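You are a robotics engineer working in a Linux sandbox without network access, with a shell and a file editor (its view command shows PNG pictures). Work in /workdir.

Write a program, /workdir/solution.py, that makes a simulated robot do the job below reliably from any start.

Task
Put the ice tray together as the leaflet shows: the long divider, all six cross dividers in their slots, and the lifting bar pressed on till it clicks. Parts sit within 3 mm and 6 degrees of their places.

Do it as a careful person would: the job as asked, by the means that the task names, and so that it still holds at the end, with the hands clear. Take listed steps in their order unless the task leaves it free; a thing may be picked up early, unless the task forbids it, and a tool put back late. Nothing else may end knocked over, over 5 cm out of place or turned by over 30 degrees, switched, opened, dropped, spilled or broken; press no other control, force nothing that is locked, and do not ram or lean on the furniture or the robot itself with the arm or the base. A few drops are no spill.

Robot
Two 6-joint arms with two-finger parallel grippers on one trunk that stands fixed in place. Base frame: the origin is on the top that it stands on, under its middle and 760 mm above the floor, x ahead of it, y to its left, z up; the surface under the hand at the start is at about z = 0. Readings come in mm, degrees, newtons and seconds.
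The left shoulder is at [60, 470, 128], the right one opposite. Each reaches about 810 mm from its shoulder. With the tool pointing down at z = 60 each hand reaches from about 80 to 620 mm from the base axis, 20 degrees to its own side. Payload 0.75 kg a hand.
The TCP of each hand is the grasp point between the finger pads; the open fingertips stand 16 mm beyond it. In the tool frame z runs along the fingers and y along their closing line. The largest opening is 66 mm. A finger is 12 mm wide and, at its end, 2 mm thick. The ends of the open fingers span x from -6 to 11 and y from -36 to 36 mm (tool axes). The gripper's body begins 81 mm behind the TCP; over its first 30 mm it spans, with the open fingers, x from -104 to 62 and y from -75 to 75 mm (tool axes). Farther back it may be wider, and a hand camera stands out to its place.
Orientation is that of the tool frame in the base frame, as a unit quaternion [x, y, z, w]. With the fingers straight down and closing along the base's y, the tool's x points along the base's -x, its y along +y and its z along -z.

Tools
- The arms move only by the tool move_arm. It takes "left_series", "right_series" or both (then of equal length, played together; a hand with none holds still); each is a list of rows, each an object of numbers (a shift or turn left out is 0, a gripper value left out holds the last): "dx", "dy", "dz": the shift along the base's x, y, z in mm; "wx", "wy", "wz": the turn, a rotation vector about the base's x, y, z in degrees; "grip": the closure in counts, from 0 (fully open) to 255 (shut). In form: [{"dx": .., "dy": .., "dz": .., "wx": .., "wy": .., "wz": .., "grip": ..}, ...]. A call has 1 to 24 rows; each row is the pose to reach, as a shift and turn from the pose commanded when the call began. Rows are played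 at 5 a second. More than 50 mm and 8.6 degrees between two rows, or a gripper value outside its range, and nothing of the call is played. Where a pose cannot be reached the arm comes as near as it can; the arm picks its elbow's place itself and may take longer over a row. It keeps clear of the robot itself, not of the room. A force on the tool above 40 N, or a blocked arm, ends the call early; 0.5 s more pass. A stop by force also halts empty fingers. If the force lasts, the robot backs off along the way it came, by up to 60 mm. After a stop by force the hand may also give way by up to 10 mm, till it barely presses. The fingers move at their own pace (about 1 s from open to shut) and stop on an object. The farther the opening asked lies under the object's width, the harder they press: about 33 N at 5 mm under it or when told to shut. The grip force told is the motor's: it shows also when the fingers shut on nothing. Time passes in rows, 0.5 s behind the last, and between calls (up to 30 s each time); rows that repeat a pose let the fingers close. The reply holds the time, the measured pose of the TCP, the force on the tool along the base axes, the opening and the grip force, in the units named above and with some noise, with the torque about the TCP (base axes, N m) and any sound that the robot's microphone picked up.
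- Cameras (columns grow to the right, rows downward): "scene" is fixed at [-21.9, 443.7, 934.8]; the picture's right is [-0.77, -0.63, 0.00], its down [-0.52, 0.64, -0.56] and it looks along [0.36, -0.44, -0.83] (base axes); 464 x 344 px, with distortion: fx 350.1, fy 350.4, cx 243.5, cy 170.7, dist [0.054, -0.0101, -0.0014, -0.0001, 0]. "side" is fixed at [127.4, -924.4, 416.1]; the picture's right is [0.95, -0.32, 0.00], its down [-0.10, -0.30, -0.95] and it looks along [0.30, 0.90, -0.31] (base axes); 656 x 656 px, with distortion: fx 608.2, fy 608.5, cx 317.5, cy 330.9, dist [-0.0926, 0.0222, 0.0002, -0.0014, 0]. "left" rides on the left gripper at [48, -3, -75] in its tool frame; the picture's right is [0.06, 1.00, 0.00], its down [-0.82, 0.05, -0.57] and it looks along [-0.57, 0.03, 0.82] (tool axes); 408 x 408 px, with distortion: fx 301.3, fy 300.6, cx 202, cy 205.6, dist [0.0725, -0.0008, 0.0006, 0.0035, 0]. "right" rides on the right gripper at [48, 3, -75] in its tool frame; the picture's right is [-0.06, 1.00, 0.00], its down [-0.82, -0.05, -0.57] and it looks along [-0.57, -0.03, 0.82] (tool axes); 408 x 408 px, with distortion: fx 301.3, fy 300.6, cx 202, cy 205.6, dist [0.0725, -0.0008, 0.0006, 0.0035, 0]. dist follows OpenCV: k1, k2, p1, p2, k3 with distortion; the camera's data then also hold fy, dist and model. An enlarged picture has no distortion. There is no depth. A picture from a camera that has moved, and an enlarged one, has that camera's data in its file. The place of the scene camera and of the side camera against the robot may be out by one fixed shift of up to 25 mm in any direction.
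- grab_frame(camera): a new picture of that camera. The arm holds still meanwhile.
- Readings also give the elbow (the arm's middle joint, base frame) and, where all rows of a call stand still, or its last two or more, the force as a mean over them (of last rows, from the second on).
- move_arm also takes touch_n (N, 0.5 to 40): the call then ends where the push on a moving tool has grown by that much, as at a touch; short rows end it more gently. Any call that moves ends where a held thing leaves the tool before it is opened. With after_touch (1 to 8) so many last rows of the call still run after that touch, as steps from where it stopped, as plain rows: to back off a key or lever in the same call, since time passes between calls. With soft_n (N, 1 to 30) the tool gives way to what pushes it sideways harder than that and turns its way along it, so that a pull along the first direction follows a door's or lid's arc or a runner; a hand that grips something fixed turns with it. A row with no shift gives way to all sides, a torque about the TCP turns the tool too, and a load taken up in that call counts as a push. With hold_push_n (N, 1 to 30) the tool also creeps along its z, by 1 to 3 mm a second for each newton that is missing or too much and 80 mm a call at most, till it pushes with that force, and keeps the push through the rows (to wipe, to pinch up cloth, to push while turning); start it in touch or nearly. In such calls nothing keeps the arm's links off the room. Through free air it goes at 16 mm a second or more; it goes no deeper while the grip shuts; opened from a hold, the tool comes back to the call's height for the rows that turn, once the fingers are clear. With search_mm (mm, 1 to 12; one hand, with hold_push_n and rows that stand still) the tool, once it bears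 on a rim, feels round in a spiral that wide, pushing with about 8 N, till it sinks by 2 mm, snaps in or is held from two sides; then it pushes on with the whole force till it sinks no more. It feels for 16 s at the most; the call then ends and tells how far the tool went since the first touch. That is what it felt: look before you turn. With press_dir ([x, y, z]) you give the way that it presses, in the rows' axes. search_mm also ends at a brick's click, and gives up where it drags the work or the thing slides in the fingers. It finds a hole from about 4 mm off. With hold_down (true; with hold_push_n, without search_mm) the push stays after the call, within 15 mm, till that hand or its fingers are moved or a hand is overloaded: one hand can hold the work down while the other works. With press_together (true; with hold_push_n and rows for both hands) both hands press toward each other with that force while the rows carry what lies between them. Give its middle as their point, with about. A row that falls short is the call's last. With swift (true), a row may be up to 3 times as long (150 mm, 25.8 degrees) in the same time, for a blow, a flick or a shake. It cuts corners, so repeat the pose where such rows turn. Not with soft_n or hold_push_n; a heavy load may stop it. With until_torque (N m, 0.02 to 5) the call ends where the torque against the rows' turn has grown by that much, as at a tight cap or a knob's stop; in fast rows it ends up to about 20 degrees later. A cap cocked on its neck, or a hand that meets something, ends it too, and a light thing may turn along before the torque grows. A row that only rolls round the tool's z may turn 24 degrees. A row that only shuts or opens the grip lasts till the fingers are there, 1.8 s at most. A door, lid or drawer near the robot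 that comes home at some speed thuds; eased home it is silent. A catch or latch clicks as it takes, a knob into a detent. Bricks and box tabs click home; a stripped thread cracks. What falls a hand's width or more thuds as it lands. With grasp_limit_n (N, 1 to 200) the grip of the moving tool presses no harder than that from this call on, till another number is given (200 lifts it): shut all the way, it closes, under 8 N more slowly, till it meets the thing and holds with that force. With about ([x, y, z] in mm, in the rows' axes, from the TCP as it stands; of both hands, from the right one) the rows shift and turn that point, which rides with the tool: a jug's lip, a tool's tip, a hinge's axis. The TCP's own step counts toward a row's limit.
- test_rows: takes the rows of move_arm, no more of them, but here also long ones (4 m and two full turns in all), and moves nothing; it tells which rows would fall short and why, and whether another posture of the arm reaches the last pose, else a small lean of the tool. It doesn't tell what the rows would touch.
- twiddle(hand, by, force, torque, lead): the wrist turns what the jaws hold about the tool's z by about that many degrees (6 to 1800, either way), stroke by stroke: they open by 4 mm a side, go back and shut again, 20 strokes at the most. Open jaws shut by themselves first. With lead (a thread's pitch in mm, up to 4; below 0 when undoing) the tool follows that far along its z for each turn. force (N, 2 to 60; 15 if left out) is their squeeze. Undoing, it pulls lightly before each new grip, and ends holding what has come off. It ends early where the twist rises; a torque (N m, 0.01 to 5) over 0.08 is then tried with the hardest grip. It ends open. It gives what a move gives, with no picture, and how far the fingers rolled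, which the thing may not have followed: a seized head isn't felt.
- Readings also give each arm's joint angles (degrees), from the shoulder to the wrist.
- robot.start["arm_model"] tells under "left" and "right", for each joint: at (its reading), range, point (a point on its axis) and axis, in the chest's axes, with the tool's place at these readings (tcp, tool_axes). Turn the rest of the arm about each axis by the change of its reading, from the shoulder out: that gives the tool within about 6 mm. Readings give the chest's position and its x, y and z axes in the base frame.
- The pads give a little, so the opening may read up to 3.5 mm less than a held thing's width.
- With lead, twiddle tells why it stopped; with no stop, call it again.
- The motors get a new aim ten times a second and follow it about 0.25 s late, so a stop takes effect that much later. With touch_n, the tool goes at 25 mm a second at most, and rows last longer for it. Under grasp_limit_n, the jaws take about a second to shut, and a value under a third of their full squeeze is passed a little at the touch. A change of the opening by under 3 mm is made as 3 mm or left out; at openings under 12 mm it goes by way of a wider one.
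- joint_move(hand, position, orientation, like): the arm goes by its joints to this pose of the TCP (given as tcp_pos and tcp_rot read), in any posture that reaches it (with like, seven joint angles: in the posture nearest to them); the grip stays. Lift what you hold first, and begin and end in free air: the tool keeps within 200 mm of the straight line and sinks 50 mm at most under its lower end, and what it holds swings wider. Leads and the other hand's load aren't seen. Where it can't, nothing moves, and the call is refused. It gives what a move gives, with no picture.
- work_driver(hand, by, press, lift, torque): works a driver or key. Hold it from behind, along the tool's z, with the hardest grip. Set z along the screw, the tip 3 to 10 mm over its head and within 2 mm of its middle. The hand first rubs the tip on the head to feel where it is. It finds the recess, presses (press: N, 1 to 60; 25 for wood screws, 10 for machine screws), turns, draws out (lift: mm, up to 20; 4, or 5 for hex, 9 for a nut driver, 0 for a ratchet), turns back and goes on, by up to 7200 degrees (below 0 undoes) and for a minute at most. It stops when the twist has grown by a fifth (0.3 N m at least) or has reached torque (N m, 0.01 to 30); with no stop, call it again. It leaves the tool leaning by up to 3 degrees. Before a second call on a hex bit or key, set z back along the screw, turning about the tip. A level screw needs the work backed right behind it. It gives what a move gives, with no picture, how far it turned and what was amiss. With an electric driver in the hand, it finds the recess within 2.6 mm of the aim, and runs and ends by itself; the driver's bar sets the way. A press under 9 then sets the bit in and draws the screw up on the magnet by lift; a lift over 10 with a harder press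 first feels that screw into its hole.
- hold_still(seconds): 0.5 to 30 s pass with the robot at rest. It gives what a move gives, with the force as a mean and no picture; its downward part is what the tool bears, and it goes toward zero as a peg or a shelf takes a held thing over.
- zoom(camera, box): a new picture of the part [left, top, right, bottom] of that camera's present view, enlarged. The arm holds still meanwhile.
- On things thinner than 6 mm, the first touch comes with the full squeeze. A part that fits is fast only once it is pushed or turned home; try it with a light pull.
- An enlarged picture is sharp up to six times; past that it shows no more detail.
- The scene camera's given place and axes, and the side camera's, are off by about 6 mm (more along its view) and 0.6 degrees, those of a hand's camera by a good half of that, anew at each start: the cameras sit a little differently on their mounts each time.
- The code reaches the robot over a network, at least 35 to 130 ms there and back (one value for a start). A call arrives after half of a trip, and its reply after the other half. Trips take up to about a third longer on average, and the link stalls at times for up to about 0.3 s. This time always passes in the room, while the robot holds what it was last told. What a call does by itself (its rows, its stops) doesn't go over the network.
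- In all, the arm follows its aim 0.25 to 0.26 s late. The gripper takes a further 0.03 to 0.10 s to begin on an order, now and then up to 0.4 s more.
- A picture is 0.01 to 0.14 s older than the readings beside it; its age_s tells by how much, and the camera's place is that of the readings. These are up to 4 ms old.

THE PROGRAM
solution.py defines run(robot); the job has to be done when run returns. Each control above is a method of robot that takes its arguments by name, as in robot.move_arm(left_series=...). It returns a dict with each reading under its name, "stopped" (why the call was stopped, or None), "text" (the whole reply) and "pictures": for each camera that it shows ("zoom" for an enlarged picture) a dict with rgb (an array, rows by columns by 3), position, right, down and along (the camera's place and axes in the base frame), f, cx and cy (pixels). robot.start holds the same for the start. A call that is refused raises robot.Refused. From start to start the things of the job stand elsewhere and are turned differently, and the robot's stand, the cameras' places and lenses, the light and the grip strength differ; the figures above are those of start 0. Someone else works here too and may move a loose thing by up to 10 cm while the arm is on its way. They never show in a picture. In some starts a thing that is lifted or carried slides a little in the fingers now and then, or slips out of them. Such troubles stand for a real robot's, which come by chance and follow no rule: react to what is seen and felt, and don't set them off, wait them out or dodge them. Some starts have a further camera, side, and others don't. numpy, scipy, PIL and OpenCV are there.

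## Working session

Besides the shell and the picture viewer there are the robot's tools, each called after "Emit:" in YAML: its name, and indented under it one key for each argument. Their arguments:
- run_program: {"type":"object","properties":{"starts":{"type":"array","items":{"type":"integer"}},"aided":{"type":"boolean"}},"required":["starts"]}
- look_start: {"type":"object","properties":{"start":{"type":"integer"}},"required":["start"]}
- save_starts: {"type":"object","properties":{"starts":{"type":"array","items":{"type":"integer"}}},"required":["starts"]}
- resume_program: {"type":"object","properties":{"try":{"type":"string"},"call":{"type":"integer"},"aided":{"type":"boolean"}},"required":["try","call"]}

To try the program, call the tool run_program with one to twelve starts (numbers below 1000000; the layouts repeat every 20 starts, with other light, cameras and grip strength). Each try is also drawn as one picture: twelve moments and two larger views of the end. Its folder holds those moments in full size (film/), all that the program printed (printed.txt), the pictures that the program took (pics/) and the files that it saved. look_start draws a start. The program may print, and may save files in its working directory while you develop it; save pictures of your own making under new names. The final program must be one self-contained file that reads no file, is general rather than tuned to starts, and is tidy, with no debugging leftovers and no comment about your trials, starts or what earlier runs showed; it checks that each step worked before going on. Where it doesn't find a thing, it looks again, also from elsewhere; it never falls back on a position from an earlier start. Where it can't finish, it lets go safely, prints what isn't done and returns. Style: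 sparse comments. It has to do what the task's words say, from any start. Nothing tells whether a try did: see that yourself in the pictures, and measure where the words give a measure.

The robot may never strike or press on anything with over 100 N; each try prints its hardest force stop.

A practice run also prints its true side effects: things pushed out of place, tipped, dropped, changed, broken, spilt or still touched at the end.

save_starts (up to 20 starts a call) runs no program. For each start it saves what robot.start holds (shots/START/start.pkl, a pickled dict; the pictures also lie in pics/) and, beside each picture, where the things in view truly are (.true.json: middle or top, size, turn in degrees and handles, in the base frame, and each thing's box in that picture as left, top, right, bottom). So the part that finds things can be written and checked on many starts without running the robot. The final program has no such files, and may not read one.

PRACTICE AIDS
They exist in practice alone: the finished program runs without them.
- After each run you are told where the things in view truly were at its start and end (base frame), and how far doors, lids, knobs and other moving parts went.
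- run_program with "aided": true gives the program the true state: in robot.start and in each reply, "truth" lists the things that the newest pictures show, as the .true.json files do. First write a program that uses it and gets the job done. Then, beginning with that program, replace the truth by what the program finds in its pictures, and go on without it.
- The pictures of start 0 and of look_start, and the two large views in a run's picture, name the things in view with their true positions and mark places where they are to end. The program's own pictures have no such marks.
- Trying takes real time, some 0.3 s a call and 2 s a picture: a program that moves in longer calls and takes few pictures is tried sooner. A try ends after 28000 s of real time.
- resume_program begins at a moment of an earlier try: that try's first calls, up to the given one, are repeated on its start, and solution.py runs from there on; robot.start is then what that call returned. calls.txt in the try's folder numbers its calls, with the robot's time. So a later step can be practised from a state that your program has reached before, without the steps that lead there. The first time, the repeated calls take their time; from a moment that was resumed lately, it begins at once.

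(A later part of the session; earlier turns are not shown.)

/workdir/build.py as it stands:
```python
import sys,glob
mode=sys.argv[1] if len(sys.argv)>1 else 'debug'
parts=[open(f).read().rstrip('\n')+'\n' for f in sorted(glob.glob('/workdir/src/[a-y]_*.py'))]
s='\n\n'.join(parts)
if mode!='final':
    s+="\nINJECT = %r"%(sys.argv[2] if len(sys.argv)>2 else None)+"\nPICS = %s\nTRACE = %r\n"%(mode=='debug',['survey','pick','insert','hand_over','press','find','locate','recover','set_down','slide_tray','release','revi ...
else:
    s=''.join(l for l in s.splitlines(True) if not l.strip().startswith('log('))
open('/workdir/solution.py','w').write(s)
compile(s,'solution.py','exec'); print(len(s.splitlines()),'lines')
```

```bash
cd /workdir && cat src/f_scene.py src/d_belief.py
```

```text
# ---------------------------------------------------------------- the things

TURNED = flat(0, 0, 180)
PAD = 3.2  # the middle of the finger pads lies this far along the tool's x
TIP = 16.0


def corners(T, low, high):
    return apply(T, np.stack(np.meshgrid(*zip(low, high)), -1).reshape(-1, 3))


def back(T, distance):
    return T @ pose(-Z * distance)


def hull(tool, *gaps):
    """Points on the gripper's body and on its fingers at these openings."""
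    points = [corners(tool, (-104, -75, -111), (62, 75, -81))]
    for z, gap in itertools.product((TIP - 3, 8, 0, -10, -25, -40), gaps):
        wide, thick = 5 + 0.225 * (TIP - z), 1.8 + 0.325 * (TIP - z)
        for y in (gap / 2, gap / 2 + thick):
            points.append(corners(tool, (PAD - wide, -y, z), (PAD + wide, y, z)))
    return np.vstack(points)


class Thing(Node):
    """Something on the table, with its size and the patch of colour that it shows from above."""

    def __init__(self, name, shape, size, colour, patch):
        super().__init__(shape=shape, name=name)
        self.size, self.colour, self.patch = np.array(size, float), colour, patch

    def outline(self):
        return corners(self.world(), self.size * [-0.5, -0.5, 0], self.size * [0.5, 0.5, 1])

    def middle(self):
        return apply(self.world(), Z * self.size[2] / 2)


class Part(Thing):
    """A piece to be fitted.

    It is carried by its faces, at x = hold with the fingertips at z = tip; lying flat, it is taken
    by its edges at one of the pairs (x, height) in edges. It meets the tray entry above its place.
    """

    def __init__(self, name, shape, size, colour, patch, hold, tip, edges, entry):
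        super().__init__(name, shape, size, colour, patch)
        self.hold, self.tip, self.edges, self.entry = hold, tip, edges, entry
        self.place, self.home, self.grasp, self.lost, self.tried = np.eye(4), None, None, False, []

    def face_grasps(self):
        G = pose((PAD - self.hold, 0, self.tip + TIP), DOWN)
        return [Grasp(turn @ G, self.size[1], self.size[2] - self.tip) for turn in (np.eye(4), TURNED)]

    def edge_grasps(self):
        half, grasps = self.size[1] / 2, []
        for rank, (x, height) in enumerate(self.edges):
            for a, b, c in itertools.product((1, -1), repeat=3):
                R = np.array([np.cross(b * Z, c * Y), b * Z, c * Y]).T
                tip = np.array([a * x, c * min(half, 3), height / 2])
                G = pose(tip - R @ (PAD, 0, TIP), R)
                grasps += [Grasp(G, height, half + min(half, 3), rank + 1), Grasp(G, height, half + min(half, 3), rank + 4, 7)]
        return grasps


class Grasp:
    """The tool's pose in a part's frame, the width between the fingers and how deep they reach."""

    def __init__(self, T, width, depth, rank=0, play=13):
        self.T, self.width, self.depth, self.rank, self.opening = T, width, depth, rank, width + play
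        closing = np.abs(T[:3, 1])
        self.free = np.r_[1 - closing, closing]  # the ways in which the part can slide between the pads



class Scene:
    """What stands on the table, and the ways of looking at it."""

    def __init__(self, robot):
        self.belief = Belief()
        self.arms = self.left, self.right = [Arm(robot, side, self.belief) for side in ("left", "right")]
        self.tray = Thing("tray", tray_shape(), (246, 102, 36), PALE, (243, 99, 34))
        self.rack = Thing("rack", rack_shape(), (240, 120, 22), WOOD, (240, 120, 10))
        self.board = Thing("board", board_shape(), (260, 120, 22), WOOD, (260, 120, 10))
        self.fixtures = [self.board, self.rack, self.tray]
        self.long = Part("long divider", long_shape(), (239, 3, 42), PALE, (239, 34, 10), 0, 17,
                         [(34, 34), (68, 34), (99, 34), (115, 42)], 32)
        self.crosses = [Part(f"cross divider {k + 1}", cross_shape(), (95, 3, 47.7), BLUE, (95, 44, 15),
                             19.2, 25.7, [(33, 47.7)], 34) for k in range(6)]
        self.bar = Part("lifting bar", bar_shape(), (216, 12, 36), RED, (86, 20, 20), 0, 19,
                        [(34, 36), (58, 10), (78, 10), (100, 10)], 20)
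        self.parts = [self.long] + self.crosses + [self.bar]
        self.long.parent, self.long.T = self.board, flat(0, 30, 0, 10)
        for cross, x in zip(self.crosses, RACK_SLOTS):
            cross.parent, cross.T = self.rack, flat(x, 0, 90, 10)
        for part in self.parts[:-1]:
            part.home = part.parent, part.T
        self.bar.lost, self.bar.depth_error = True, 5.0

    def other(self, arm):
        return self.left if arm is self.right else self.right

    def held(self, arm):
        return next((part for part in self.parts if part.parent is arm.tool), None)

    def load(self, thing):
        """A thing and the parts that stand in it."""
        return [thing] + [part for part in self.parts if part.parent is thing]

    def obstacles(self, part):
        return [b for b in self.belief.scene if b is not part and isinstance(b, Thing)]

    def show(self, things, present=True):
        self.belief.scene = [b for b in self.belief.scene if b not in things] + things * present

    def see(self, view, thing):
        """Updates the tray, the rack or the board from a picture."""
        self.belief.doubt(thing, [0.5, 0.5, 0, 0, 0, 0.2])
        return self.belief.measure(view, thing, self.load(thing), np.array([10, 10, 0, 0, 0, 4]))

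    def see_nearest(self, view, point):
        """Ties a picture to the nearest known thing, which steadies the camera's pose."""
        known = [t for t in self.fixtures if t in self.belief.scene]
        return known and self.see(view, min(known, key=lambda t: norm(t.middle() - point)))

    def snapshot(self, view, point):
        """Fixes a picture in the room, so that it stays good when the hand moves on."""
        self.see_nearest(view, point)
        view.camera = Node(view.camera.world())
        return view

    def look_down(self, point, azimuth=0):
        """An overview from a free hand above this point."""
        arm = self.left if point[1] > 0 else self.right
        arm = self.other(arm) if self.held(arm) else arm
        for turn, slope in itertools.product((0, 35, 70), (20, 38)):
            place = arm.viewpoint((point[0], point[1], 0), 420, azimuth + turn * (1 if arm is self.right else -1), slope, 20)
            if arm.tool.reach(place) is not None and self.apart(arm, place):
                arm.go(place)
                arm.open(66)
                return arm, arm.look()
        return arm, None

    def apart(self, arm, place):
        return norm(back(place, 80)[:3, 3] - back(self.other(arm).tool.T, 80)[:3, 3]) > 250

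    def places(self, first):
        """Where to look for a thing: at first, from two sides, and then all over the table."""
        spots = sorted(([290, y] for y in (-300, -150, 0, 150, 300)), key=lambda p: norm(p - first[:2]))
        return [(first, 0), (first, 40)] + [(spot, 0) for spot in spots]

    def area(self, point):
        return max(point[0] - 190, 90), min(point[0] + 190, 480), point[1] - 190, point[1] + 190

    def find(self, thing, first):
        """Looks for the tray, the rack or the board."""
        belief, load, last = self.belief, self.load(thing), thing.T
        self.show(load, False)
        for point, azimuth in self.places(first):
            _, view = self.look_down(point, azimuth)
            if view is None:
                continue
            found = [(0.0,)]
            for guess in view.rectangles(thing.colour, thing.patch, self.area(point), self.left.bodies + self.right.bodies):
                for turn in (0, 180) if thing is self.board else (0,):
                    thing.T = guess @ flat(0, 0, turn)
                    belief.reset(thing, [7, 7, 0.3, 0.05, 0.05, 3])
                    found.append(belief.match([view], thing, load, tries=2) + (thing.T,))
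                if max(f[0] for f in found) > 0.75:
                    break
            quality, *best = max(found, key=lambda f: f[0])
            if quality > 0.62:
                thing.T = best[2]
                belief.accept(*best[:2])
                return self.show(load)
        thing.T = last
        raise Trouble(f"the {thing.name} is not to be seen")

    def locate(self, part):
        """Looks for a loose part: in its holder, in its slot, or lying anywhere."""
        first = part.middle()
        part.attach(None)
        self.show([part], False)
        slots = [(self.tray, part.place)] + [part.home] * bool(part.home)
        slots = [(holder, T) for holder, T in slots if norm((holder.world() @ T)[:2, 3] - first[:2]) < 70]
        for point, azimuth in self.places(first):
            arm, view = self.look_down(point, azimuth)
            if view is None:
                continue
            self.snapshot(view, np.r_[point[:2], 0])
            guesses = [([raised(holder.world() @ T, z) for z in (0, 12, 26)], [4, 0.7, 4, 3, 5, 1]) for holder, T in slots]
            masks = [b for b in self.belief.scene if getattr(b, "colour", part.colour) == part.colour]
            for patch in view.rectangles(part.colour, part.patch, self.area(point), masks, 2):
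                centre = raised(patch, part.patch[2])
                guesses.append(([centre @ pose(R=rot(X * roll)) @ pose(-Z * 0.55 * part.size[2])
                                 for roll in (0, 70, -70, 110, -110)], [6, 7, 7, 10, 8, 3]))
            slots, found = [], [(0.0, None)]
            for poses, sigma in guesses:
                if found[-1][0] < 0.6:
                    found.append(self.inspect(arm, part, poses, sigma, view))
            quality, T = max(found, key=lambda f: f[0])
            if quality > 0.43:
                part.T, part.lost = T, False
                self.belief.reset(part, [2, 2, 2, 3, 1.5, 1])
                return self.show([part])
        part.T = pose(first)
        raise Trouble(f"the {part.name} is not to be seen")

    def inspect(self, arm, part, poses, sigma, overview):
        """Tries these poses of the part on two close pictures; gives the best quality and pose."""
        part.T, places = poses[0], {}
        centre = part.middle()
        for turn in range(0, 360, 15):
            place = arm.viewpoint(centre, 290, heading(part.T[:3, 0]) + turn, 36, 24)
            q = arm.tool.reach(place)
            if q is not None and abs(q[5]) < 135 and q[2] < 140 and self.apart(arm, place):
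                places[turn] = place
        pair = max(itertools.combinations(places, 2), default=places,
                   key=lambda p: min(abs(wrap(p[0] - p[1])), 110) - sum(abs(abs(wrap(a, 180)) - 25) for a in p) / 4)
        views, found = [overview], []
        for turn in pair:
            arm.go(places[turn])
            views.append(self.snapshot(arm.look(), centre))
        for part.T in poses:
            self.belief.reset(part, sigma)
            found.append(self.belief.match(views, part, [part], tries=2)[:2])
        log("inspect", [round(f[0], 2) for f in found], *[(T[:3, 3], T[:3, 2] * 10) for _, T in [max(found, key=lambda f: f[0])]])
        return max(found, key=lambda f: f[0])

    def tray_outline(self):
        return corners(self.tray.world(), (-130, -55, 0), (130, 55, 60))

    def watch_from(self, arm):
        """Sets a hand where its camera sees the tray askew, clear of the other hand."""
        T, sign = self.tray.world(), 1 if arm is self.right else -1
        azimuths = sorted(sign * np.arange(45, 101, 5),
                          key=lambda a: abs(a - 70 * sign) / 200 - abs(np.sin(2 * RAD * (a - heading(T[:3, 0])))))
        places = [arm.viewpoint(apply(T, (0, 0, 35)), 390, azimuth, 53, 21) for azimuth in azimuths]
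        places = [place for place in places if arm.tool.reach(place) is not None]
        if not places:
            raise Trouble("there is no place to watch the tray from")
        if norm(untwist(inv(arm.tool.T) @ places[0])) > 35:
            arm.go(places[0])
        if arm.gap < 60 and not self.held(arm):
            arm.open(66)

    def check_tray(self, arm):
        """Makes sure where the tray stands."""
        self.watch_from(arm)
        if not self.see(arm.look(self.tray_outline()), self.tray):
            self.watch_from(self.other(arm))
            self.find(self.tray, self.tray.middle())
            self.watch_from(arm)
            self.see(arm.look(self.tray_outline()), self.tray)

    def survey(self):
        for arm in self.arms:
            arm.resume()
            self.belief.measure(arm.look(), arm.jaws, arm.fingers)
        self.find(self.board, np.array([280, -310]))
        self.find(self.rack, np.array([280, 270]))
        self.find(self.tray, np.array([300, 0]))
        self.bar.T = self.board.world()
# ---------------------------------------------------------------- belief

class Belief:
    """A Kalman filter over the poses of the things, the camera mounts and the joints' offsets."""

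    def __init__(self):
        self.nodes, self.covariance, self.scene = [], np.zeros((0, 0)), []

    def block(self, node):
        if node not in self.nodes:
            self.nodes.append(node)
            self.covariance = np.pad(self.covariance, (0, 6))
        k = 6 * self.nodes.index(node)
        return slice(k, k + 6)

    def doubt(self, node, sigma):
        k = self.block(node)
        self.covariance[k, k] += np.diag(np.square(sigma))

    def reset(self, node, sigma):
        k = self.block(node)
        self.covariance[k], self.covariance[:, k] = 0, 0
        self.doubt(node, sigma)

    def relation(self, node, other):
        """How nudges of all nodes move the one node against the other."""
        signs = [int(node.rides_on(n)) - int(other.rides_on(n)) for n in self.nodes]
        return np.hstack([sign * n.motion(node.world()) if sign else np.zeros((6, 6))
                          for sign, n in zip(signs, self.nodes)])

    def spread(self, node, other):
        H = self.relation(node, other)
        return H @ self.covariance @ H.T

    def match(self, views, node, bodies, good=0.8, tries=3, slack=0.0):
        """The best fit of the bodies in the pictures: its quality, the node's pose and the fit."""
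        spread = 2 * self.spread(node, views[0].camera) + np.diag(np.square(np.array([1, 1, 1, .3, .3, .3]) + slack))
        scene = self.scene + [b for b in bodies if b not in self.scene]
        prior, best = node.T, (-1.0, node.T, None)
        for seed in range(tries + 1):
            fit = Fit(views, node, bodies, scene, spread)
            if seed:
                fit.search(seed)
            quality, away = fit.refine(), fit.offset()
            quality -= 0.004 * min(away @ fit.firmness @ away, 100)
            if quality > best[0]:
                best = quality, node.T, fit
            node.T = prior
            if seed and best[0] > good:
                break
        return best

    def accept(self, T, fit):
        """Takes a fit in as a measurement of its node against the camera."""
        node, view = fit.node, fit.views[0]
        noise = np.linalg.inv(fit.information + 1e-4 * np.eye(6))
        seen = untwist(inv(node.T) @ T) + noise @ fit.pull
        ray = np.r_[apply(inv(node.world()), view.eye()), 0, 0, 0]
        ray = 0.002 * ray + node.depth_error * unit(ray)
        noise = noise + np.diag([0.15, 0.15, 0.15, 0.1, 0.1, 0.1]) ** 2 + np.outer(ray, ray)
        H = self.relation(node, view.camera)
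        gain = np.linalg.solve(H @ self.covariance @ H.T + noise, H @ self.covariance).T
        for n, step in zip(self.nodes, (gain @ seen).reshape(-1, 6)):
            n.nudge(step)
        rest = np.eye(len(gain)) - gain @ H
        self.covariance = rest @ self.covariance @ rest.T + gain @ noise @ gain.T

    def measure(self, view, node, bodies=None, slack=None):
        """Updates the node from a picture; slack is how far it may have been shifted unnoticed."""
        bodies = bodies or [node]
        best = self.match([view], node, bodies, 0.8 if len(bodies) > 1 else 0.87)
        if best[0] < 0.62 and slack is not None:
            wider = self.match([view], node, bodies, tries=5, slack=slack)
            if wider[0] > max(0.6, best[0] + 0.1):
                best = wider
                self.doubt(node, slack)
        if best[0] >= 0.5:
            self.accept(*best[1:])
        return best[0] >= 0.5
```

```bash
cd /workdir && cat src/a_geom.py src/b_shape.py
```

```text
"""Assembles the ice tray: long divider, six cross dividers, lifting bar.

One hand carries a part while the other hand's camera watches. Edge models of
the parts are fitted to the pictures, and the carrying hand is steered by that.
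Units: mm, degrees, newtons.
"""
import itertools

import cv2
import numpy as np
from scipy.spatial.transform import Rotation

X, Y, Z = np.eye(3)
DOWN = np.diag([-1.0, 1.0, -1.0])
RAD = np.pi / 180


# ---------------------------------------------------------------- poses

def rot(vector):
    return cv2.Rodrigues(np.asarray(vector, float) * RAD)[0]


def rotvec(R):
    return Rotation.from_matrix(R).as_rotvec(degrees=True)


def pose(p=(0, 0, 0), R=None):
    T = np.eye(4)
    T[:3, 3] = p
    if R is not None:
        T[:3, :3] = R
    return T


def inv(T):
    return pose(-T[:3, :3].T @ T[:3, 3], T[:3, :3].T)


def twist(v):
    return pose(v[:3], rot(v[3:]))


def untwist(T):
    return np.r_[T[:3, 3], rotvec(T[:3, :3])]


def adjoint(T):
    """Carries a small twist from the frame T into the frame that T is given in."""
    R = T[:3, :3]
    return np.block([[R, RAD * np.cross(T[:3, 3], R.T).T], [np.zeros((3, 3)), R]])


def apply(T, points):
    return np.asarray(points, float) @ T[:3, :3].T + T[:3, 3]


def flat(x, y, yaw, z=0.0):
    return pose((x, y, z), rot(Z * yaw))


def raised(T, height):
    return pose(Z * height) @ T


def heading(v):
    return np.degrees(np.arctan2(v[1], v[0]))


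def wrap(angle, period=360.0):
    return (angle + period / 2) % period - period / 2


def unit(v):
    return v / np.maximum(np.linalg.norm(v, axis=-1, keepdims=True), 1e-9)


norm = np.linalg.norm


# ---------------------------------------------------------------- shapes

PALE, BLUE, RED, WOOD, ANY = range(5)


class Shape:
    """Edges to look for, convex solids that hide them, and points on the faces."""

    def __init__(self):
        self.edges, self.solids, self.skin = [], [], []

    def edge(self, a, b, colour, radius=0.0, out=(0, 0, 0), cone=-1.0):
        """A rounded edge shows as an outline only where that faces within cone of out."""
        for side in (1, -1) if radius else (0,):
            self.edges.append(np.r_[a, b, radius * side, out, cone, colour])

    def slab(self, x0, x1, low, high, y0, y1, T):
        """A solid between x0 and x1 under the line high and over the line low."""
        planes = [(-1, 0, 0, x0), (1, 0, 0, -x1), (0, -1, 0, y0), (0, 1, 0, -y1)]
        for (z0, z1), sign in ((low, -1), (high, 1)):
            slope = (z1 - z0) / (x1 - x0)
            planes.append(sign * np.array([-slope, 0, 1, slope * x0 - z0]) / np.hypot(slope, 1))
        self.solids.append(np.array(planes, float) @ inv(T))

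    def box(self, low, high, T=np.eye(4)):
        self.slab(low[0], high[0], (low[2],) * 2, (high[2],) * 2, low[1], high[1], T)

    def prism(self, outline, y0, y1, colour, T=np.eye(4), faces=(0, 1), skin=0.0):
        """An outline in x and z, drawn out along y."""
        P = np.array(outline, float)
        sides = list(zip(P, np.roll(P, -1, 0)))
        for a, b in sides:
            for y in np.array([y0, y1])[list(faces)]:
                self.edge(apply(T, (a[0], y, a[1])), apply(T, (b[0], y, b[1])), colour)
            self.edge(apply(T, (a[0], y0, a[1])), apply(T, (a[0], y1, a[1])), colour)
        cuts = np.unique(P[:, 0].round(4))
        for x0, x1 in zip(cuts, cuts[1:]):
            lines = sorted((tuple(a[1] + (b[1] - a[1]) * (np.array([x0, x1]) - a[0]) / (b[0] - a[0]))
                            for a, b in sides if min(a[0], b[0]) < (x0 + x1) / 2 < max(a[0], b[0])), key=sum)
            for low, high in zip(lines[::2], lines[1::2]):
                self.slab(x0, x1, low, high, y0, y1, T)
        if skin:
            ring = P.astype(np.float32)
            for x in np.arange(P[:, 0].min() + 2, P[:, 0].max(), skin):
                for z in np.arange(P[:, 1].min() + 2, P[:, 1].max(), skin):
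                    if cv2.pointPolygonTest(ring, (x, z), True) > 1.4:
                        self.skin += [(x, y0, z, colour, *-Y), (x, y1, z, colour, *Y)]

    def rounded_box(self, low, high, r, colour, T=np.eye(4)):
        corner = np.array([low, high], float) + [[r], [-r]]
        for axis in range(3):
            j, k = (axis + 1) % 3, (axis + 2) % 3
            for m in (0, 1):
                for n in (0, 1):
                    ends, out = corner.copy(), np.zeros(3)
                    ends[:, j], ends[:, k] = corner[m, j], corner[n, k]
                    out[j], out[k] = 2 * m - 1, 2 * n - 1
                    self.edge(*apply(T, ends), colour, r, T[:3, :3] @ unit(out), 0.7)
        self.box(corner[0] - 0.65 * r, corner[1] + 0.65 * r, T)

    def frustum(self, tip, base, colour):
        """A solid between two rectangles, each given by its corners in order."""
        corners = np.vstack([tip, base])
        planes = []
        for face in [(0, 1, 2), (4, 5, 6)] + [(k, (k + 1) % 4, k + 4) for k in range(4)]:
            a, b, c = corners[list(face)]
            normal = unit(np.cross(b - a, c - a))
            normal *= np.sign(normal @ (a - corners.mean(0)))
            planes.append(np.r_[normal, -normal @ a])
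        self.solids.append(planes)
        for k in range(4):
            self.edge(tip[k], tip[(k + 1) % 4], colour)
            self.edge(tip[k], base[k], colour)

    def done(self, spacing=1.5, favour=0.0):
        """Spreads points along the edges; favour gives short edges more than their share."""
        self.edges, self.solids = np.array(self.edges).reshape(-1, 12), np.array(self.solids, np.float32)
        self.skin = np.array(self.skin).reshape(-1, 7)
        length = norm(self.edges[:, 3:6] - self.edges[:, :3], axis=1)
        share = (20 / np.maximum(length, 10)) ** favour * np.where(self.edges[:, 11] == ANY, 0.4, 1)
        counts = np.maximum((length / spacing * share).round().astype(int), 1)
        self.owner = np.repeat(np.arange(len(counts)), counts)
        self.along = np.concatenate([[]] + [(np.arange(n) + 0.5) / n for n in counts])
        self.span = (length / counts)[self.owner]
        return self


def mirrored(half):
    return half + [(-x, z) for x, z in half[::-1]]


def rectangle(x0, x1, y0, y1):
    return [(x0, y0), (x1, y0), (x1, y1), (x0, y1)]


# Each thing has its origin under its middle, x along its length and z up.
FLOOR = 4.0
SLOTS = (np.arange(6) - 2.5) * 34
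RACK_SLOTS = (np.arange(6) - 2.5) * 38


def tray_shape():
    s = Shape()
    walls = [(121.8, 49.6, 44.15, 48.3, SLOTS), (49.6, 121.8, 115.1, 120.1, [0])] * 2
    for k, (length, rim, front, wall, slots) in enumerate(walls):
        T = flat(0, 0, 90 * k)
        s.edge(*apply(T, [(5 - length, rim, 34.8), (length - 5, rim, 34.8)]), PALE, 1.2, Z, -0.1)
        s.box((-length, rim - 0.85, 0), (length, rim + 0.85, 35.6), T)
        for x in slots:
            for side in (1, -1):
                inner, outer = x + 1.75 * side, x + 5.1 * side
                rib = [(inner, FLOOR), (outer, FLOOR), (outer, 33.7), (inner, 28.4)]
                s.prism(rib, front, wall, PALE, T, faces=(0,))
                s.edge(*apply(T, [(outer, wall, 33.7), (inner, wall, 28.4)]), PALE)
    s.box((-121.8, -49.6, 0), (121.8, 49.6, FLOOR - 0.3))
    return s.done()


def long_shape():
    half = [(114.5, 0), (119.5, 5), (119.5, 42), (110.7, 42), (108.2, 37.3), (108.2, 34)]
    for x in SLOTS[:2:-1]:
        half += [(x + 3.5, 34), (x + 1.75, 30), (x + 1.75, 17), (x - 1.75, 17), (x - 1.75, 30), (x - 3.5, 34)]
    s = Shape()
    s.prism(mirrored(half), -1.5, 1.5, PALE, skin=6)
    return s.done()


def cross_shape():
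    half = [(1.85, 17.2), (1.85, 4.5), (4, 0), (42.6, 0), (47.3, 4.8), (47.3, 44.5), (44.5, 47.7),
            (10.3, 47.7), (7.5, 42.7), (7.5, 26.7)]
    s = Shape()
    s.prism(mirrored(half), -1.5, 1.5, BLUE, skin=5)
    return s.done()


def bar_shape():
    s = Shape()
    s.prism(mirrored([(1.7, 6), (1.7, 3.5), (3.7, 0), (6, 0), (6, 10.1)]), -108, 108, ANY, flat(0, 0, 90))
    s.box((-108, -6, 6), (108, 6, 10.1))
    s.rounded_box((-43.9, -6, 8), (43.9, 6, 36), 3, RED)
    for x in np.arange(-38, 39, 5):
        s.skin += [(x, 6 * k, z, RED, *Y * k) for k in (1, -1) for z in (15, 20, 26, 32)] + [(x, 0, 36, RED, *Z)]
    return s.done(1.2, 0.55)


def rack_shape():
    s = Shape()
    s.rounded_box((-120, -60, 0), (120, 60, 10), 1.9, WOOD)
    for x in RACK_SLOTS:
        for x0 in (x + 2, x - 7.8):
            s.prism(rectangle(x0, x0 + 5.8, 10, 21.2), -44.6, 44.6, WOOD)
    return s.done(2.5)


def board_shape():
    s = Shape()
    s.rounded_box((-130, -60, 0), (130, 60, 10), 1.9, WOOD)
    for y0 in (31.9, 22.2):
        s.prism(rectangle(-90, 90, 10, 21.2), y0, y0 + 5.9, WOOD)
    s.prism(rectangle(-72, 72, 10, 21.6), -31.4, -28.6, WOOD)
    return s.done(2.5)


def finger_shape(side):
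    s = Shape()
    tip = np.c_[rectangle(-1.8, 8.2, 0.33 * side, 1.8 * side), [16] * 4]
    base = np.c_[rectangle(-13.8, 21.35, 1.66 * side, 20 * side), [-40] * 4]
    s.frustum(tip, base, ANY)
    s.box((-20, min(3 * side, 28 * side), -81), (27, max(3 * side, 28 * side), -42))
    return s.done(0.4)


def palm_shape():
    s = Shape()
    s.box((-60, -75, -140), (62, 75, -88))
    return s.done()
```

```bash
cd /workdir && cat src/c_vision.py; python3 build.py nopics drop; ls
```

```text
# ---------------------------------------------------------------- pictures

class Node:
    """A frame that rides on its parent and may carry a shape."""
    depth_error = 0.0  # how much more than usual one picture may misjudge its distance

    def __init__(self, T=np.eye(4), parent=None, shape=None, name=""):
        self.T, self.parent, self.shape, self.name = np.array(T), parent, shape, name

    def world(self):
        return self.T if self.parent is None else self.parent.world() @ self.T

    def rides_on(self, node):
        return self is node or (self.parent is not None and self.parent.rides_on(node))

    def attach(self, parent):
        T = self.world()
        self.parent, self.T = parent, T if parent is None else inv(parent.world()) @ T

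    def motion(self, frame):
        """How a nudge moves this node, as a twist of the given frame."""
        return adjoint(inv(frame) @ self.world())

    def nudge(self, step):
        self.T = self.T @ twist(step)


def ramp(x, a, b):
    return np.clip((x - a) / (b - a), 0, 1)


def sample(image, uv):
    """Bilinear look-up at an array of pixel positions with shape (n, m, 2)."""
    uv = uv.astype(np.float32)
    return cv2.remap(image, uv[..., 0], uv[..., 1], cv2.INTER_LINEAR, borderMode=cv2.BORDER_REPLICATE)


def camera_pose(picture):
    u, _, vt = np.linalg.svd(np.array([picture[k] for k in ("right", "down", "along")], float).T)
    return pose(picture["position"], u @ vt)


class View:
    """An undistorted picture with its colour classes and edge maps."""
    BINS = 12

    def __init__(self, picture, camera):
        self.camera, self.rgb = camera, np.asarray(picture["rgb"])
        self.f, self.centre = picture["f"], np.array([picture["cx"], picture["cy"]]) - 0.5
        self.size = np.array(self.rgb.shape[1::-1])
        image = self.rgb.astype(np.float32)
        self.log = np.log(cv2.GaussianBlur(image, (0, 0), 0.7) + 15)
        r, g, b = cv2.split(np.log(cv2.GaussianBlur(image, (0, 0), 1.0) + 8))
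        warm, cool = r - g, b - g
        blue = ramp(cool, -0.08, -0.01) * ramp(cool - warm, -0.04, 0.06)
        hue = (np.exp(warm) - 1) / np.maximum(np.exp(warm) - np.exp(cool), 1e-3)
        red = ramp(warm, 0.25, 0.4) * ramp(hue, 0.64, 0.76)
        wood = ramp(warm, 0.05, 0.14) * ramp(-cool, 0.1, 0.2) * (1 - red)
        lit = ramp(np.maximum(np.maximum(r, g), b), 3.7, 4.1)
        self.green = ramp(-warm, 0.0, 0.08) * (1 - blue)
        pale = (1 - self.green) * (1 - blue) * (1 - red) * (1 - 0.8 * ramp(warm - cool, 0.5, 0.7)) * lit
        self.colours = [pale, blue, red, wood, np.ones_like(lit)]
        self.near = [cv2.dilate(c, np.ones((5, 5), np.uint8)) for c in self.colours]
        self.near[RED] *= cv2.dilate(1 - red, np.ones((5, 5), np.uint8))
        self._distances = {}

    def eye(self):
        return self.camera.world()[:3, 3]

    def project(self, points):
        P = apply(inv(self.camera.world()), points)
        return P[..., :2] / np.maximum(P[..., 2:], 1.0) * self.f + self.centre, P[..., 2]

    def shows(self, uv, depth, margin=3):
        return np.all((uv >= margin) & (uv < self.size - 1 - margin), axis=-1) & (depth > 15)

    def distances(self, colour):
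        """Per direction, the distance to the nearest edge that borders on this colour."""
        if colour not in self._distances:
            smooth = cv2.GaussianBlur(self.log, (0, 0), 0.7)
            gx, gy = cv2.Sobel(smooth, -1, 1, 0) / 8, cv2.Sobel(smooth, -1, 0, 1) / 8
            xx, xy, yy = (gx * gx).sum(2), (gx * gy).sum(2), (gy * gy).sum(2)
            angle, size = 0.5 * np.arctan2(2 * xy, xx - yy), np.sqrt(xx + yy)
            grid = np.dstack(np.meshgrid(np.arange(self.size[0]), np.arange(self.size[1])))
            step = np.dstack([np.cos(angle), np.sin(angle)])
            ridge = (size >= sample(size, grid + step)) & (size >= sample(size, grid - step))
            ridge &= (size > max(0.03, 3 * np.median(size))) & (self.near[colour] > 0.4)
            maps = []
            for k in range(self.BINS):
                own = ridge & (np.abs(wrap(angle - k * np.pi / self.BINS, np.pi)) < 0.27)
                maps.append(np.minimum(cv2.distanceTransform((~own).astype(np.uint8), cv2.DIST_L2, 3), 99))
            self._distances[colour] = np.array(maps)
        return self._distances[colour]

    def rectangles(self, colour, patch, area, masks, count=3):
        """The likeliest level patches (length, width, height) of this colour within area, as poses on the table."""
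        pitch, (x0, x1, y0, y1), (*size, height) = 4.0, area, patch
        xs, ys = (np.arange(a - 160, b + 160, pitch) for a, b in ((x0, x1), (y0, y1)))
        points = np.dstack(np.meshgrid(xs, ys, [height], indexing="ij"))
        uv, depth = self.project(points)
        seen = self.shows(uv, depth)
        seen[seen] = ~hidden(self.eye(), 1.3 * points[seen] - 0.3 * self.eye(), masks)
        plan = (sample(self.colours[colour], uv) * 2 - 1) * seen
        reach = int(np.hypot(*size) / 2 / pitch) + 5
        grid = np.dstack(np.mgrid[-reach:reach + 1, -reach:reach + 1]) * pitch
        yaws, scores = np.arange(0, 180, 5), []
        for yaw in yaws:
            out = (np.abs(grid @ rot(Z * yaw)[:2, :2]) - np.array(size) / 2).max(2)
            inside, ring = out < 0, (out > 2) & (out < 16)
            kernel = inside / inside.sum() - 0.8 * ring / ring.sum()
            scores.append(cv2.filter2D(plan.astype(np.float32), -1, kernel, borderType=cv2.BORDER_CONSTANT))
        scores = np.array(scores) * ((xs >= x0) & (xs <= x1))[:, None] * ((ys >= y0) & (ys <= y1))
        found = []
        for _ in range(count):
            k, i, j = np.unravel_index(scores.argmax(), scores.shape)
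            if scores[k, i, j] < 0.3:
                break
            found.append(flat(xs[i], ys[j], yaws[k]))
            near = np.hypot(*np.meshgrid(xs - xs[i], ys - ys[j], indexing="ij")) < 25
            scores[(np.abs(wrap(yaws - yaws[k], 180)) < 25)[:, None, None] & near] = 0
        return found


def clearance(points, bodies):
    """About how far these points keep from the solids of the bodies."""
    gaps = [np.inf]
    for body in bodies:
        planes = body.shape.solids
        gaps.append((planes[..., :3] @ apply(inv(body.world()), points).T + planes[..., 3:]).max(1).min())
    return min(gaps)


def hidden(eye, points, bodies):
    """Which points lie behind a solid of these bodies."""
    result = np.zeros(len(points), bool)
    for body in bodies if len(points) else ():
        back, planes = inv(body.world()), body.shape.solids
        c, P = apply(back, eye).astype(np.float32), apply(back, points).astype(np.float32)
        start = planes[..., :3] @ c + planes[..., 3] + 0.08
        rate = ((P - c) @ planes[..., :3].reshape(-1, 3).T).reshape(len(P), -1, 6)
        t = -start / np.where(np.abs(rate) < 1e-6, np.float32(1e-6), rate)
        enter = np.maximum(np.where(rate < 0, t, 0).max(2), 0)
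        leave = np.minimum(np.where(rate >= 0, t, 1).min(2), 1)
        result |= (enter < leave).any(1)
    return result


class Sight:
    """The edge and face points of one body that one view should show."""

    def __init__(self, view, body, scene, count=300):
        self.view, self.body = view, body
        shape, T, eye = body.shape, body.world(), view.eye()
        edges = shape.edges[shape.owner]
        tangent = unit(edges[:, 3:6] - edges[:, :3])
        P = edges[:, :3] + (edges[:, 3:6] - edges[:, :3]) * shape.along[:, None]
        side = unit(np.cross(tangent, P - apply(inv(T), eye))) * np.sign(edges[:, 6:7])
        P += side * np.abs(edges[:, 6:7])
        uv, depth = view.project(apply(T, P))
        step = norm(view.project(apply(T, P + 0.1 * tangent))[0] - uv, axis=1) * 10
        keep = np.flatnonzero(view.shows(uv, depth) & ((side * edges[:, 7:10]).sum(1) >= edges[:, 10])
                              & (step * shape.span > 0.7) & (step * depth > 0.25 * view.f))
        keep = keep[::max(1, len(keep) // (3 * count))]
        keep = keep[~hidden(eye, apply(T, P[keep]), scene)]
        if len(keep) > count:
            keep = keep[np.linspace(0, len(keep) - 1, count).astype(int)]
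        self.P, self.tangent, self.colour = P[keep], tangent[keep], edges[keep, 11].astype(int)
        self.extent = np.clip(shape.span[keep], 1.5, 4.5).sum()
        facing = (unit(apply(inv(T), eye) - shape.skin[:, :3]) * shape.skin[:, 4:]).sum(1) > 0.25
        skin = shape.skin[facing & view.shows(*view.project(apply(T, shape.skin[:, :3])))]
        self.skin = skin[~hidden(eye, apply(T, skin[:, :3]), scene)]

    def pixels(self):
        T = self.body.world()
        uv = self.view.project(apply(T, self.P))[0]
        d = unit(self.view.project(apply(T, self.P + 0.1 * self.tangent))[0] - uv)
        return uv, np.c_[-d[:, 1], d[:, 0]]

    def jacobian(self, node, P):
        """Pixel shift of body points per mm and degree of the node's own axes."""
        C, T, W = self.view.camera.world(), node.world(), apply(self.body.world(), P)
        Q = apply(inv(C), W)
        D = np.zeros((len(W), 2, 3))
        D[:, 0, 0] = D[:, 1, 1] = 1
        D[:, :, 2] = -Q[:, :2] / Q[:, 2:]
        D = D * (self.view.f / Q[:, 2])[:, None, None] @ C[:3, :3].T
        return np.dstack([D @ T[:3, :3], RAD * np.cross((W - T[:3, 3])[:, None], D) @ T[:3, :3]])

    def peaks(self, reach):
        """Offsets and weights of the picture's edges along each point's normal."""
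        uv, normal = self.pixels()
        offsets = np.arange(-reach - 1, reach + 1.1, 0.5)
        line = uv[:, None] + offsets[None, :, None] * normal[:, None]
        side = np.c_[normal[:, 1], -normal[:, 0]][:, None] * 1.2
        profile = sum(sample(self.view.log, line + k * side) for k in (-1, 0, 1)) / 3
        size = norm(profile[:, 2:] - profile[:, :-2], axis=2)
        a, b, c = size[:, :-2], size[:, 1:-1], size[:, 2:]
        at = offsets[2:-2] + 0.25 * (a - c) / np.minimum(a - 2 * b + c, -1e-9)
        weight = np.where((b >= a) & (b > c) & (b > 0.02), b * b / (b * b + 0.06 ** 2), 0)
        line = line[:, 2:-2]
        for colour in np.unique(self.colour):
            own = self.colour == colour
            least = 0.05 if colour == RED else 0.25
            weight[own] *= least + (1 - least) * sample(self.view.near[colour], line[own])
        return np.clip(at, -reach - 1, reach + 1), weight * self.view.shows(line, np.array(99), 1)

    def borne_out(self):
        """For each expected edge point, how well the picture has an edge there."""
        at, weight = self.peaks(2)
        return (ramp(weight, 0.1, 0.4) * ramp(-np.abs(at), -1.6, -0.7)).max(1)

    def filled(self):
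        """For each expected face point, how well the picture has its colour there."""
        uv = self.view.project(apply(self.body.world(), self.skin[:, :3]))[0]
        return sample(self.view.colours[int(self.skin[0, 3])], uv[None])[0] if len(uv) else np.zeros(0)


class Fit:
    """Moves a node till the edges of the bodies on it lie on those of the pictures."""

    def __init__(self, views, node, bodies, scene, spread):
        self.views, self.node, self.bodies, self.scene = views, node, bodies, scene
        self.prior, self.spread, self.firmness = node.T.copy(), spread, np.linalg.inv(spread)
        self.information, self.pull = np.zeros((6, 6)), np.zeros(6)

    def sights(self, count):
        found = [Sight(view, body, self.scene, count) for view in self.views for body in self.bodies]
        return [s for s in found if len(s.P) >= 4]

    def offset(self):
        return untwist(inv(self.prior) @ self.node.T)

    def search(self, seed, rounds=8, draws=1000):
        """Narrows a cloud of guesses down on the best match, from far off."""
        random, spread = np.random.default_rng(seed), self.spread
        for turn in range(rounds):
            if turn % 3 == 0:
                sights = self.sights(max(50, 240 // len(self.bodies)))
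            if not sights:
                break
            steps = random.standard_normal((draws, 6)) @ np.linalg.cholesky(spread).T
            steps[0] = 0
            score, total, widest = np.zeros(draws), 0, 0
            for s in sights:
                uv, normal = s.pixels()
                moves = self.moves(s, s.P, steps)
                width = np.clip(0.4 * np.median((moves[:100] * normal).sum(2).std(0)), 1.2, 12)
                ij = np.clip(uv + moves + 0.5, 0, s.view.size - 1).astype(int)
                bins = np.round(np.arctan2(normal[:, 1], normal[:, 0]) / np.pi * View.BINS).astype(int) % View.BINS
                for colour in np.unique(s.colour):
                    own = s.colour == colour
                    d = s.view.distances(colour)[bins[own], ij[:, own, 1], ij[:, own, 0]]
                    score += (1 / (1 + (d / width) ** 2)).sum(1)
                if len(s.skin) > 3:
                    P = s.skin[::1 + len(s.skin) // 60, :3]
                    at = s.view.project(apply(s.body.world(), P))[0] + self.moves(s, P, steps)
                    score += sample(s.view.colours[int(s.skin[0, 3])], at).mean(1) * 0.5 * len(uv)
                total, widest = total + len(uv), max(widest, width)
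            away = self.offset() + steps
            score = score / total - 0.004 * (away @ self.firmness * away).sum(1)
            best = steps[np.argsort(-score)[:draws // 25]]
            weights = np.linspace(1, 0.1, len(best)) ** 2
            spread = 1.3 * np.cov(best.T, aweights=weights) + 0.08 * spread
            self.node.nudge(np.average(best, 0, weights))
            if widest < 1.3 and turn:
                break

    def moves(self, sight, P, steps):
        return (steps @ sight.jacobian(self.node, P).reshape(-1, 6).T).reshape(len(steps), -1, 2)

    def refine(self, widths=(3, 2, 2, 1.3, 1, 0.8, 0.7, 0.7)):
        """Pulls the edges home; returns how well the pictures bear the bodies out, from 0 to 1."""
        for turn, width in enumerate(widths):
            if turn % 4 == 0:
                sights = self.sights(max(120, 400 // len(self.bodies)))
            H, g = np.zeros((6, 6)), np.zeros(6)
            # neighbouring points share their errors, so many count for less than their number
            share = min(0.5, 70 / max(1, sum(len(s.P) for s in sights)))
            for s in sights:
                at, weight = s.peaks(int(2.5 * width + 1))
                weight = weight * np.exp(-0.5 * (at / width) ** 2)
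                total = weight.sum(1)
                residual = (weight * at).sum(1) / np.maximum(total, 1e-9)
                w = total / (total + 0.25) * share / (0.5 * width) ** 2
                J = (s.jacobian(self.node, s.P) * s.pixels()[1][:, :, None]).sum(1)
                H, g = H + J.T @ (J * w[:, None]), g + J.T @ (w * residual)
            step = np.linalg.solve(H + self.firmness, g - self.firmness @ self.offset())
            self.node.nudge(step)
            self.information, self.pull = H, g - H @ step
        if not sights:
            return 0.0
        edges = np.concatenate([s.borne_out() for s in sights])
        faces = np.concatenate([s.filled() for s in sights])
        filled = ramp(faces.mean(), 0.2, 0.7) if len(faces) > 8 else 1
        return edges.mean() * (1 + filled) / 2 * ramp(sum(s.extent for s in sights), 15, 60)


1802 lines
big.py
build.py
dev.py
exp
lay.py
lay2.py
m.py
mont.py
old
pics
runs
shots
solution.py
src
start0
t1.py
t2.py
t3.py
t4.py
t5.py
t6.py
t7.py
t8.py
```

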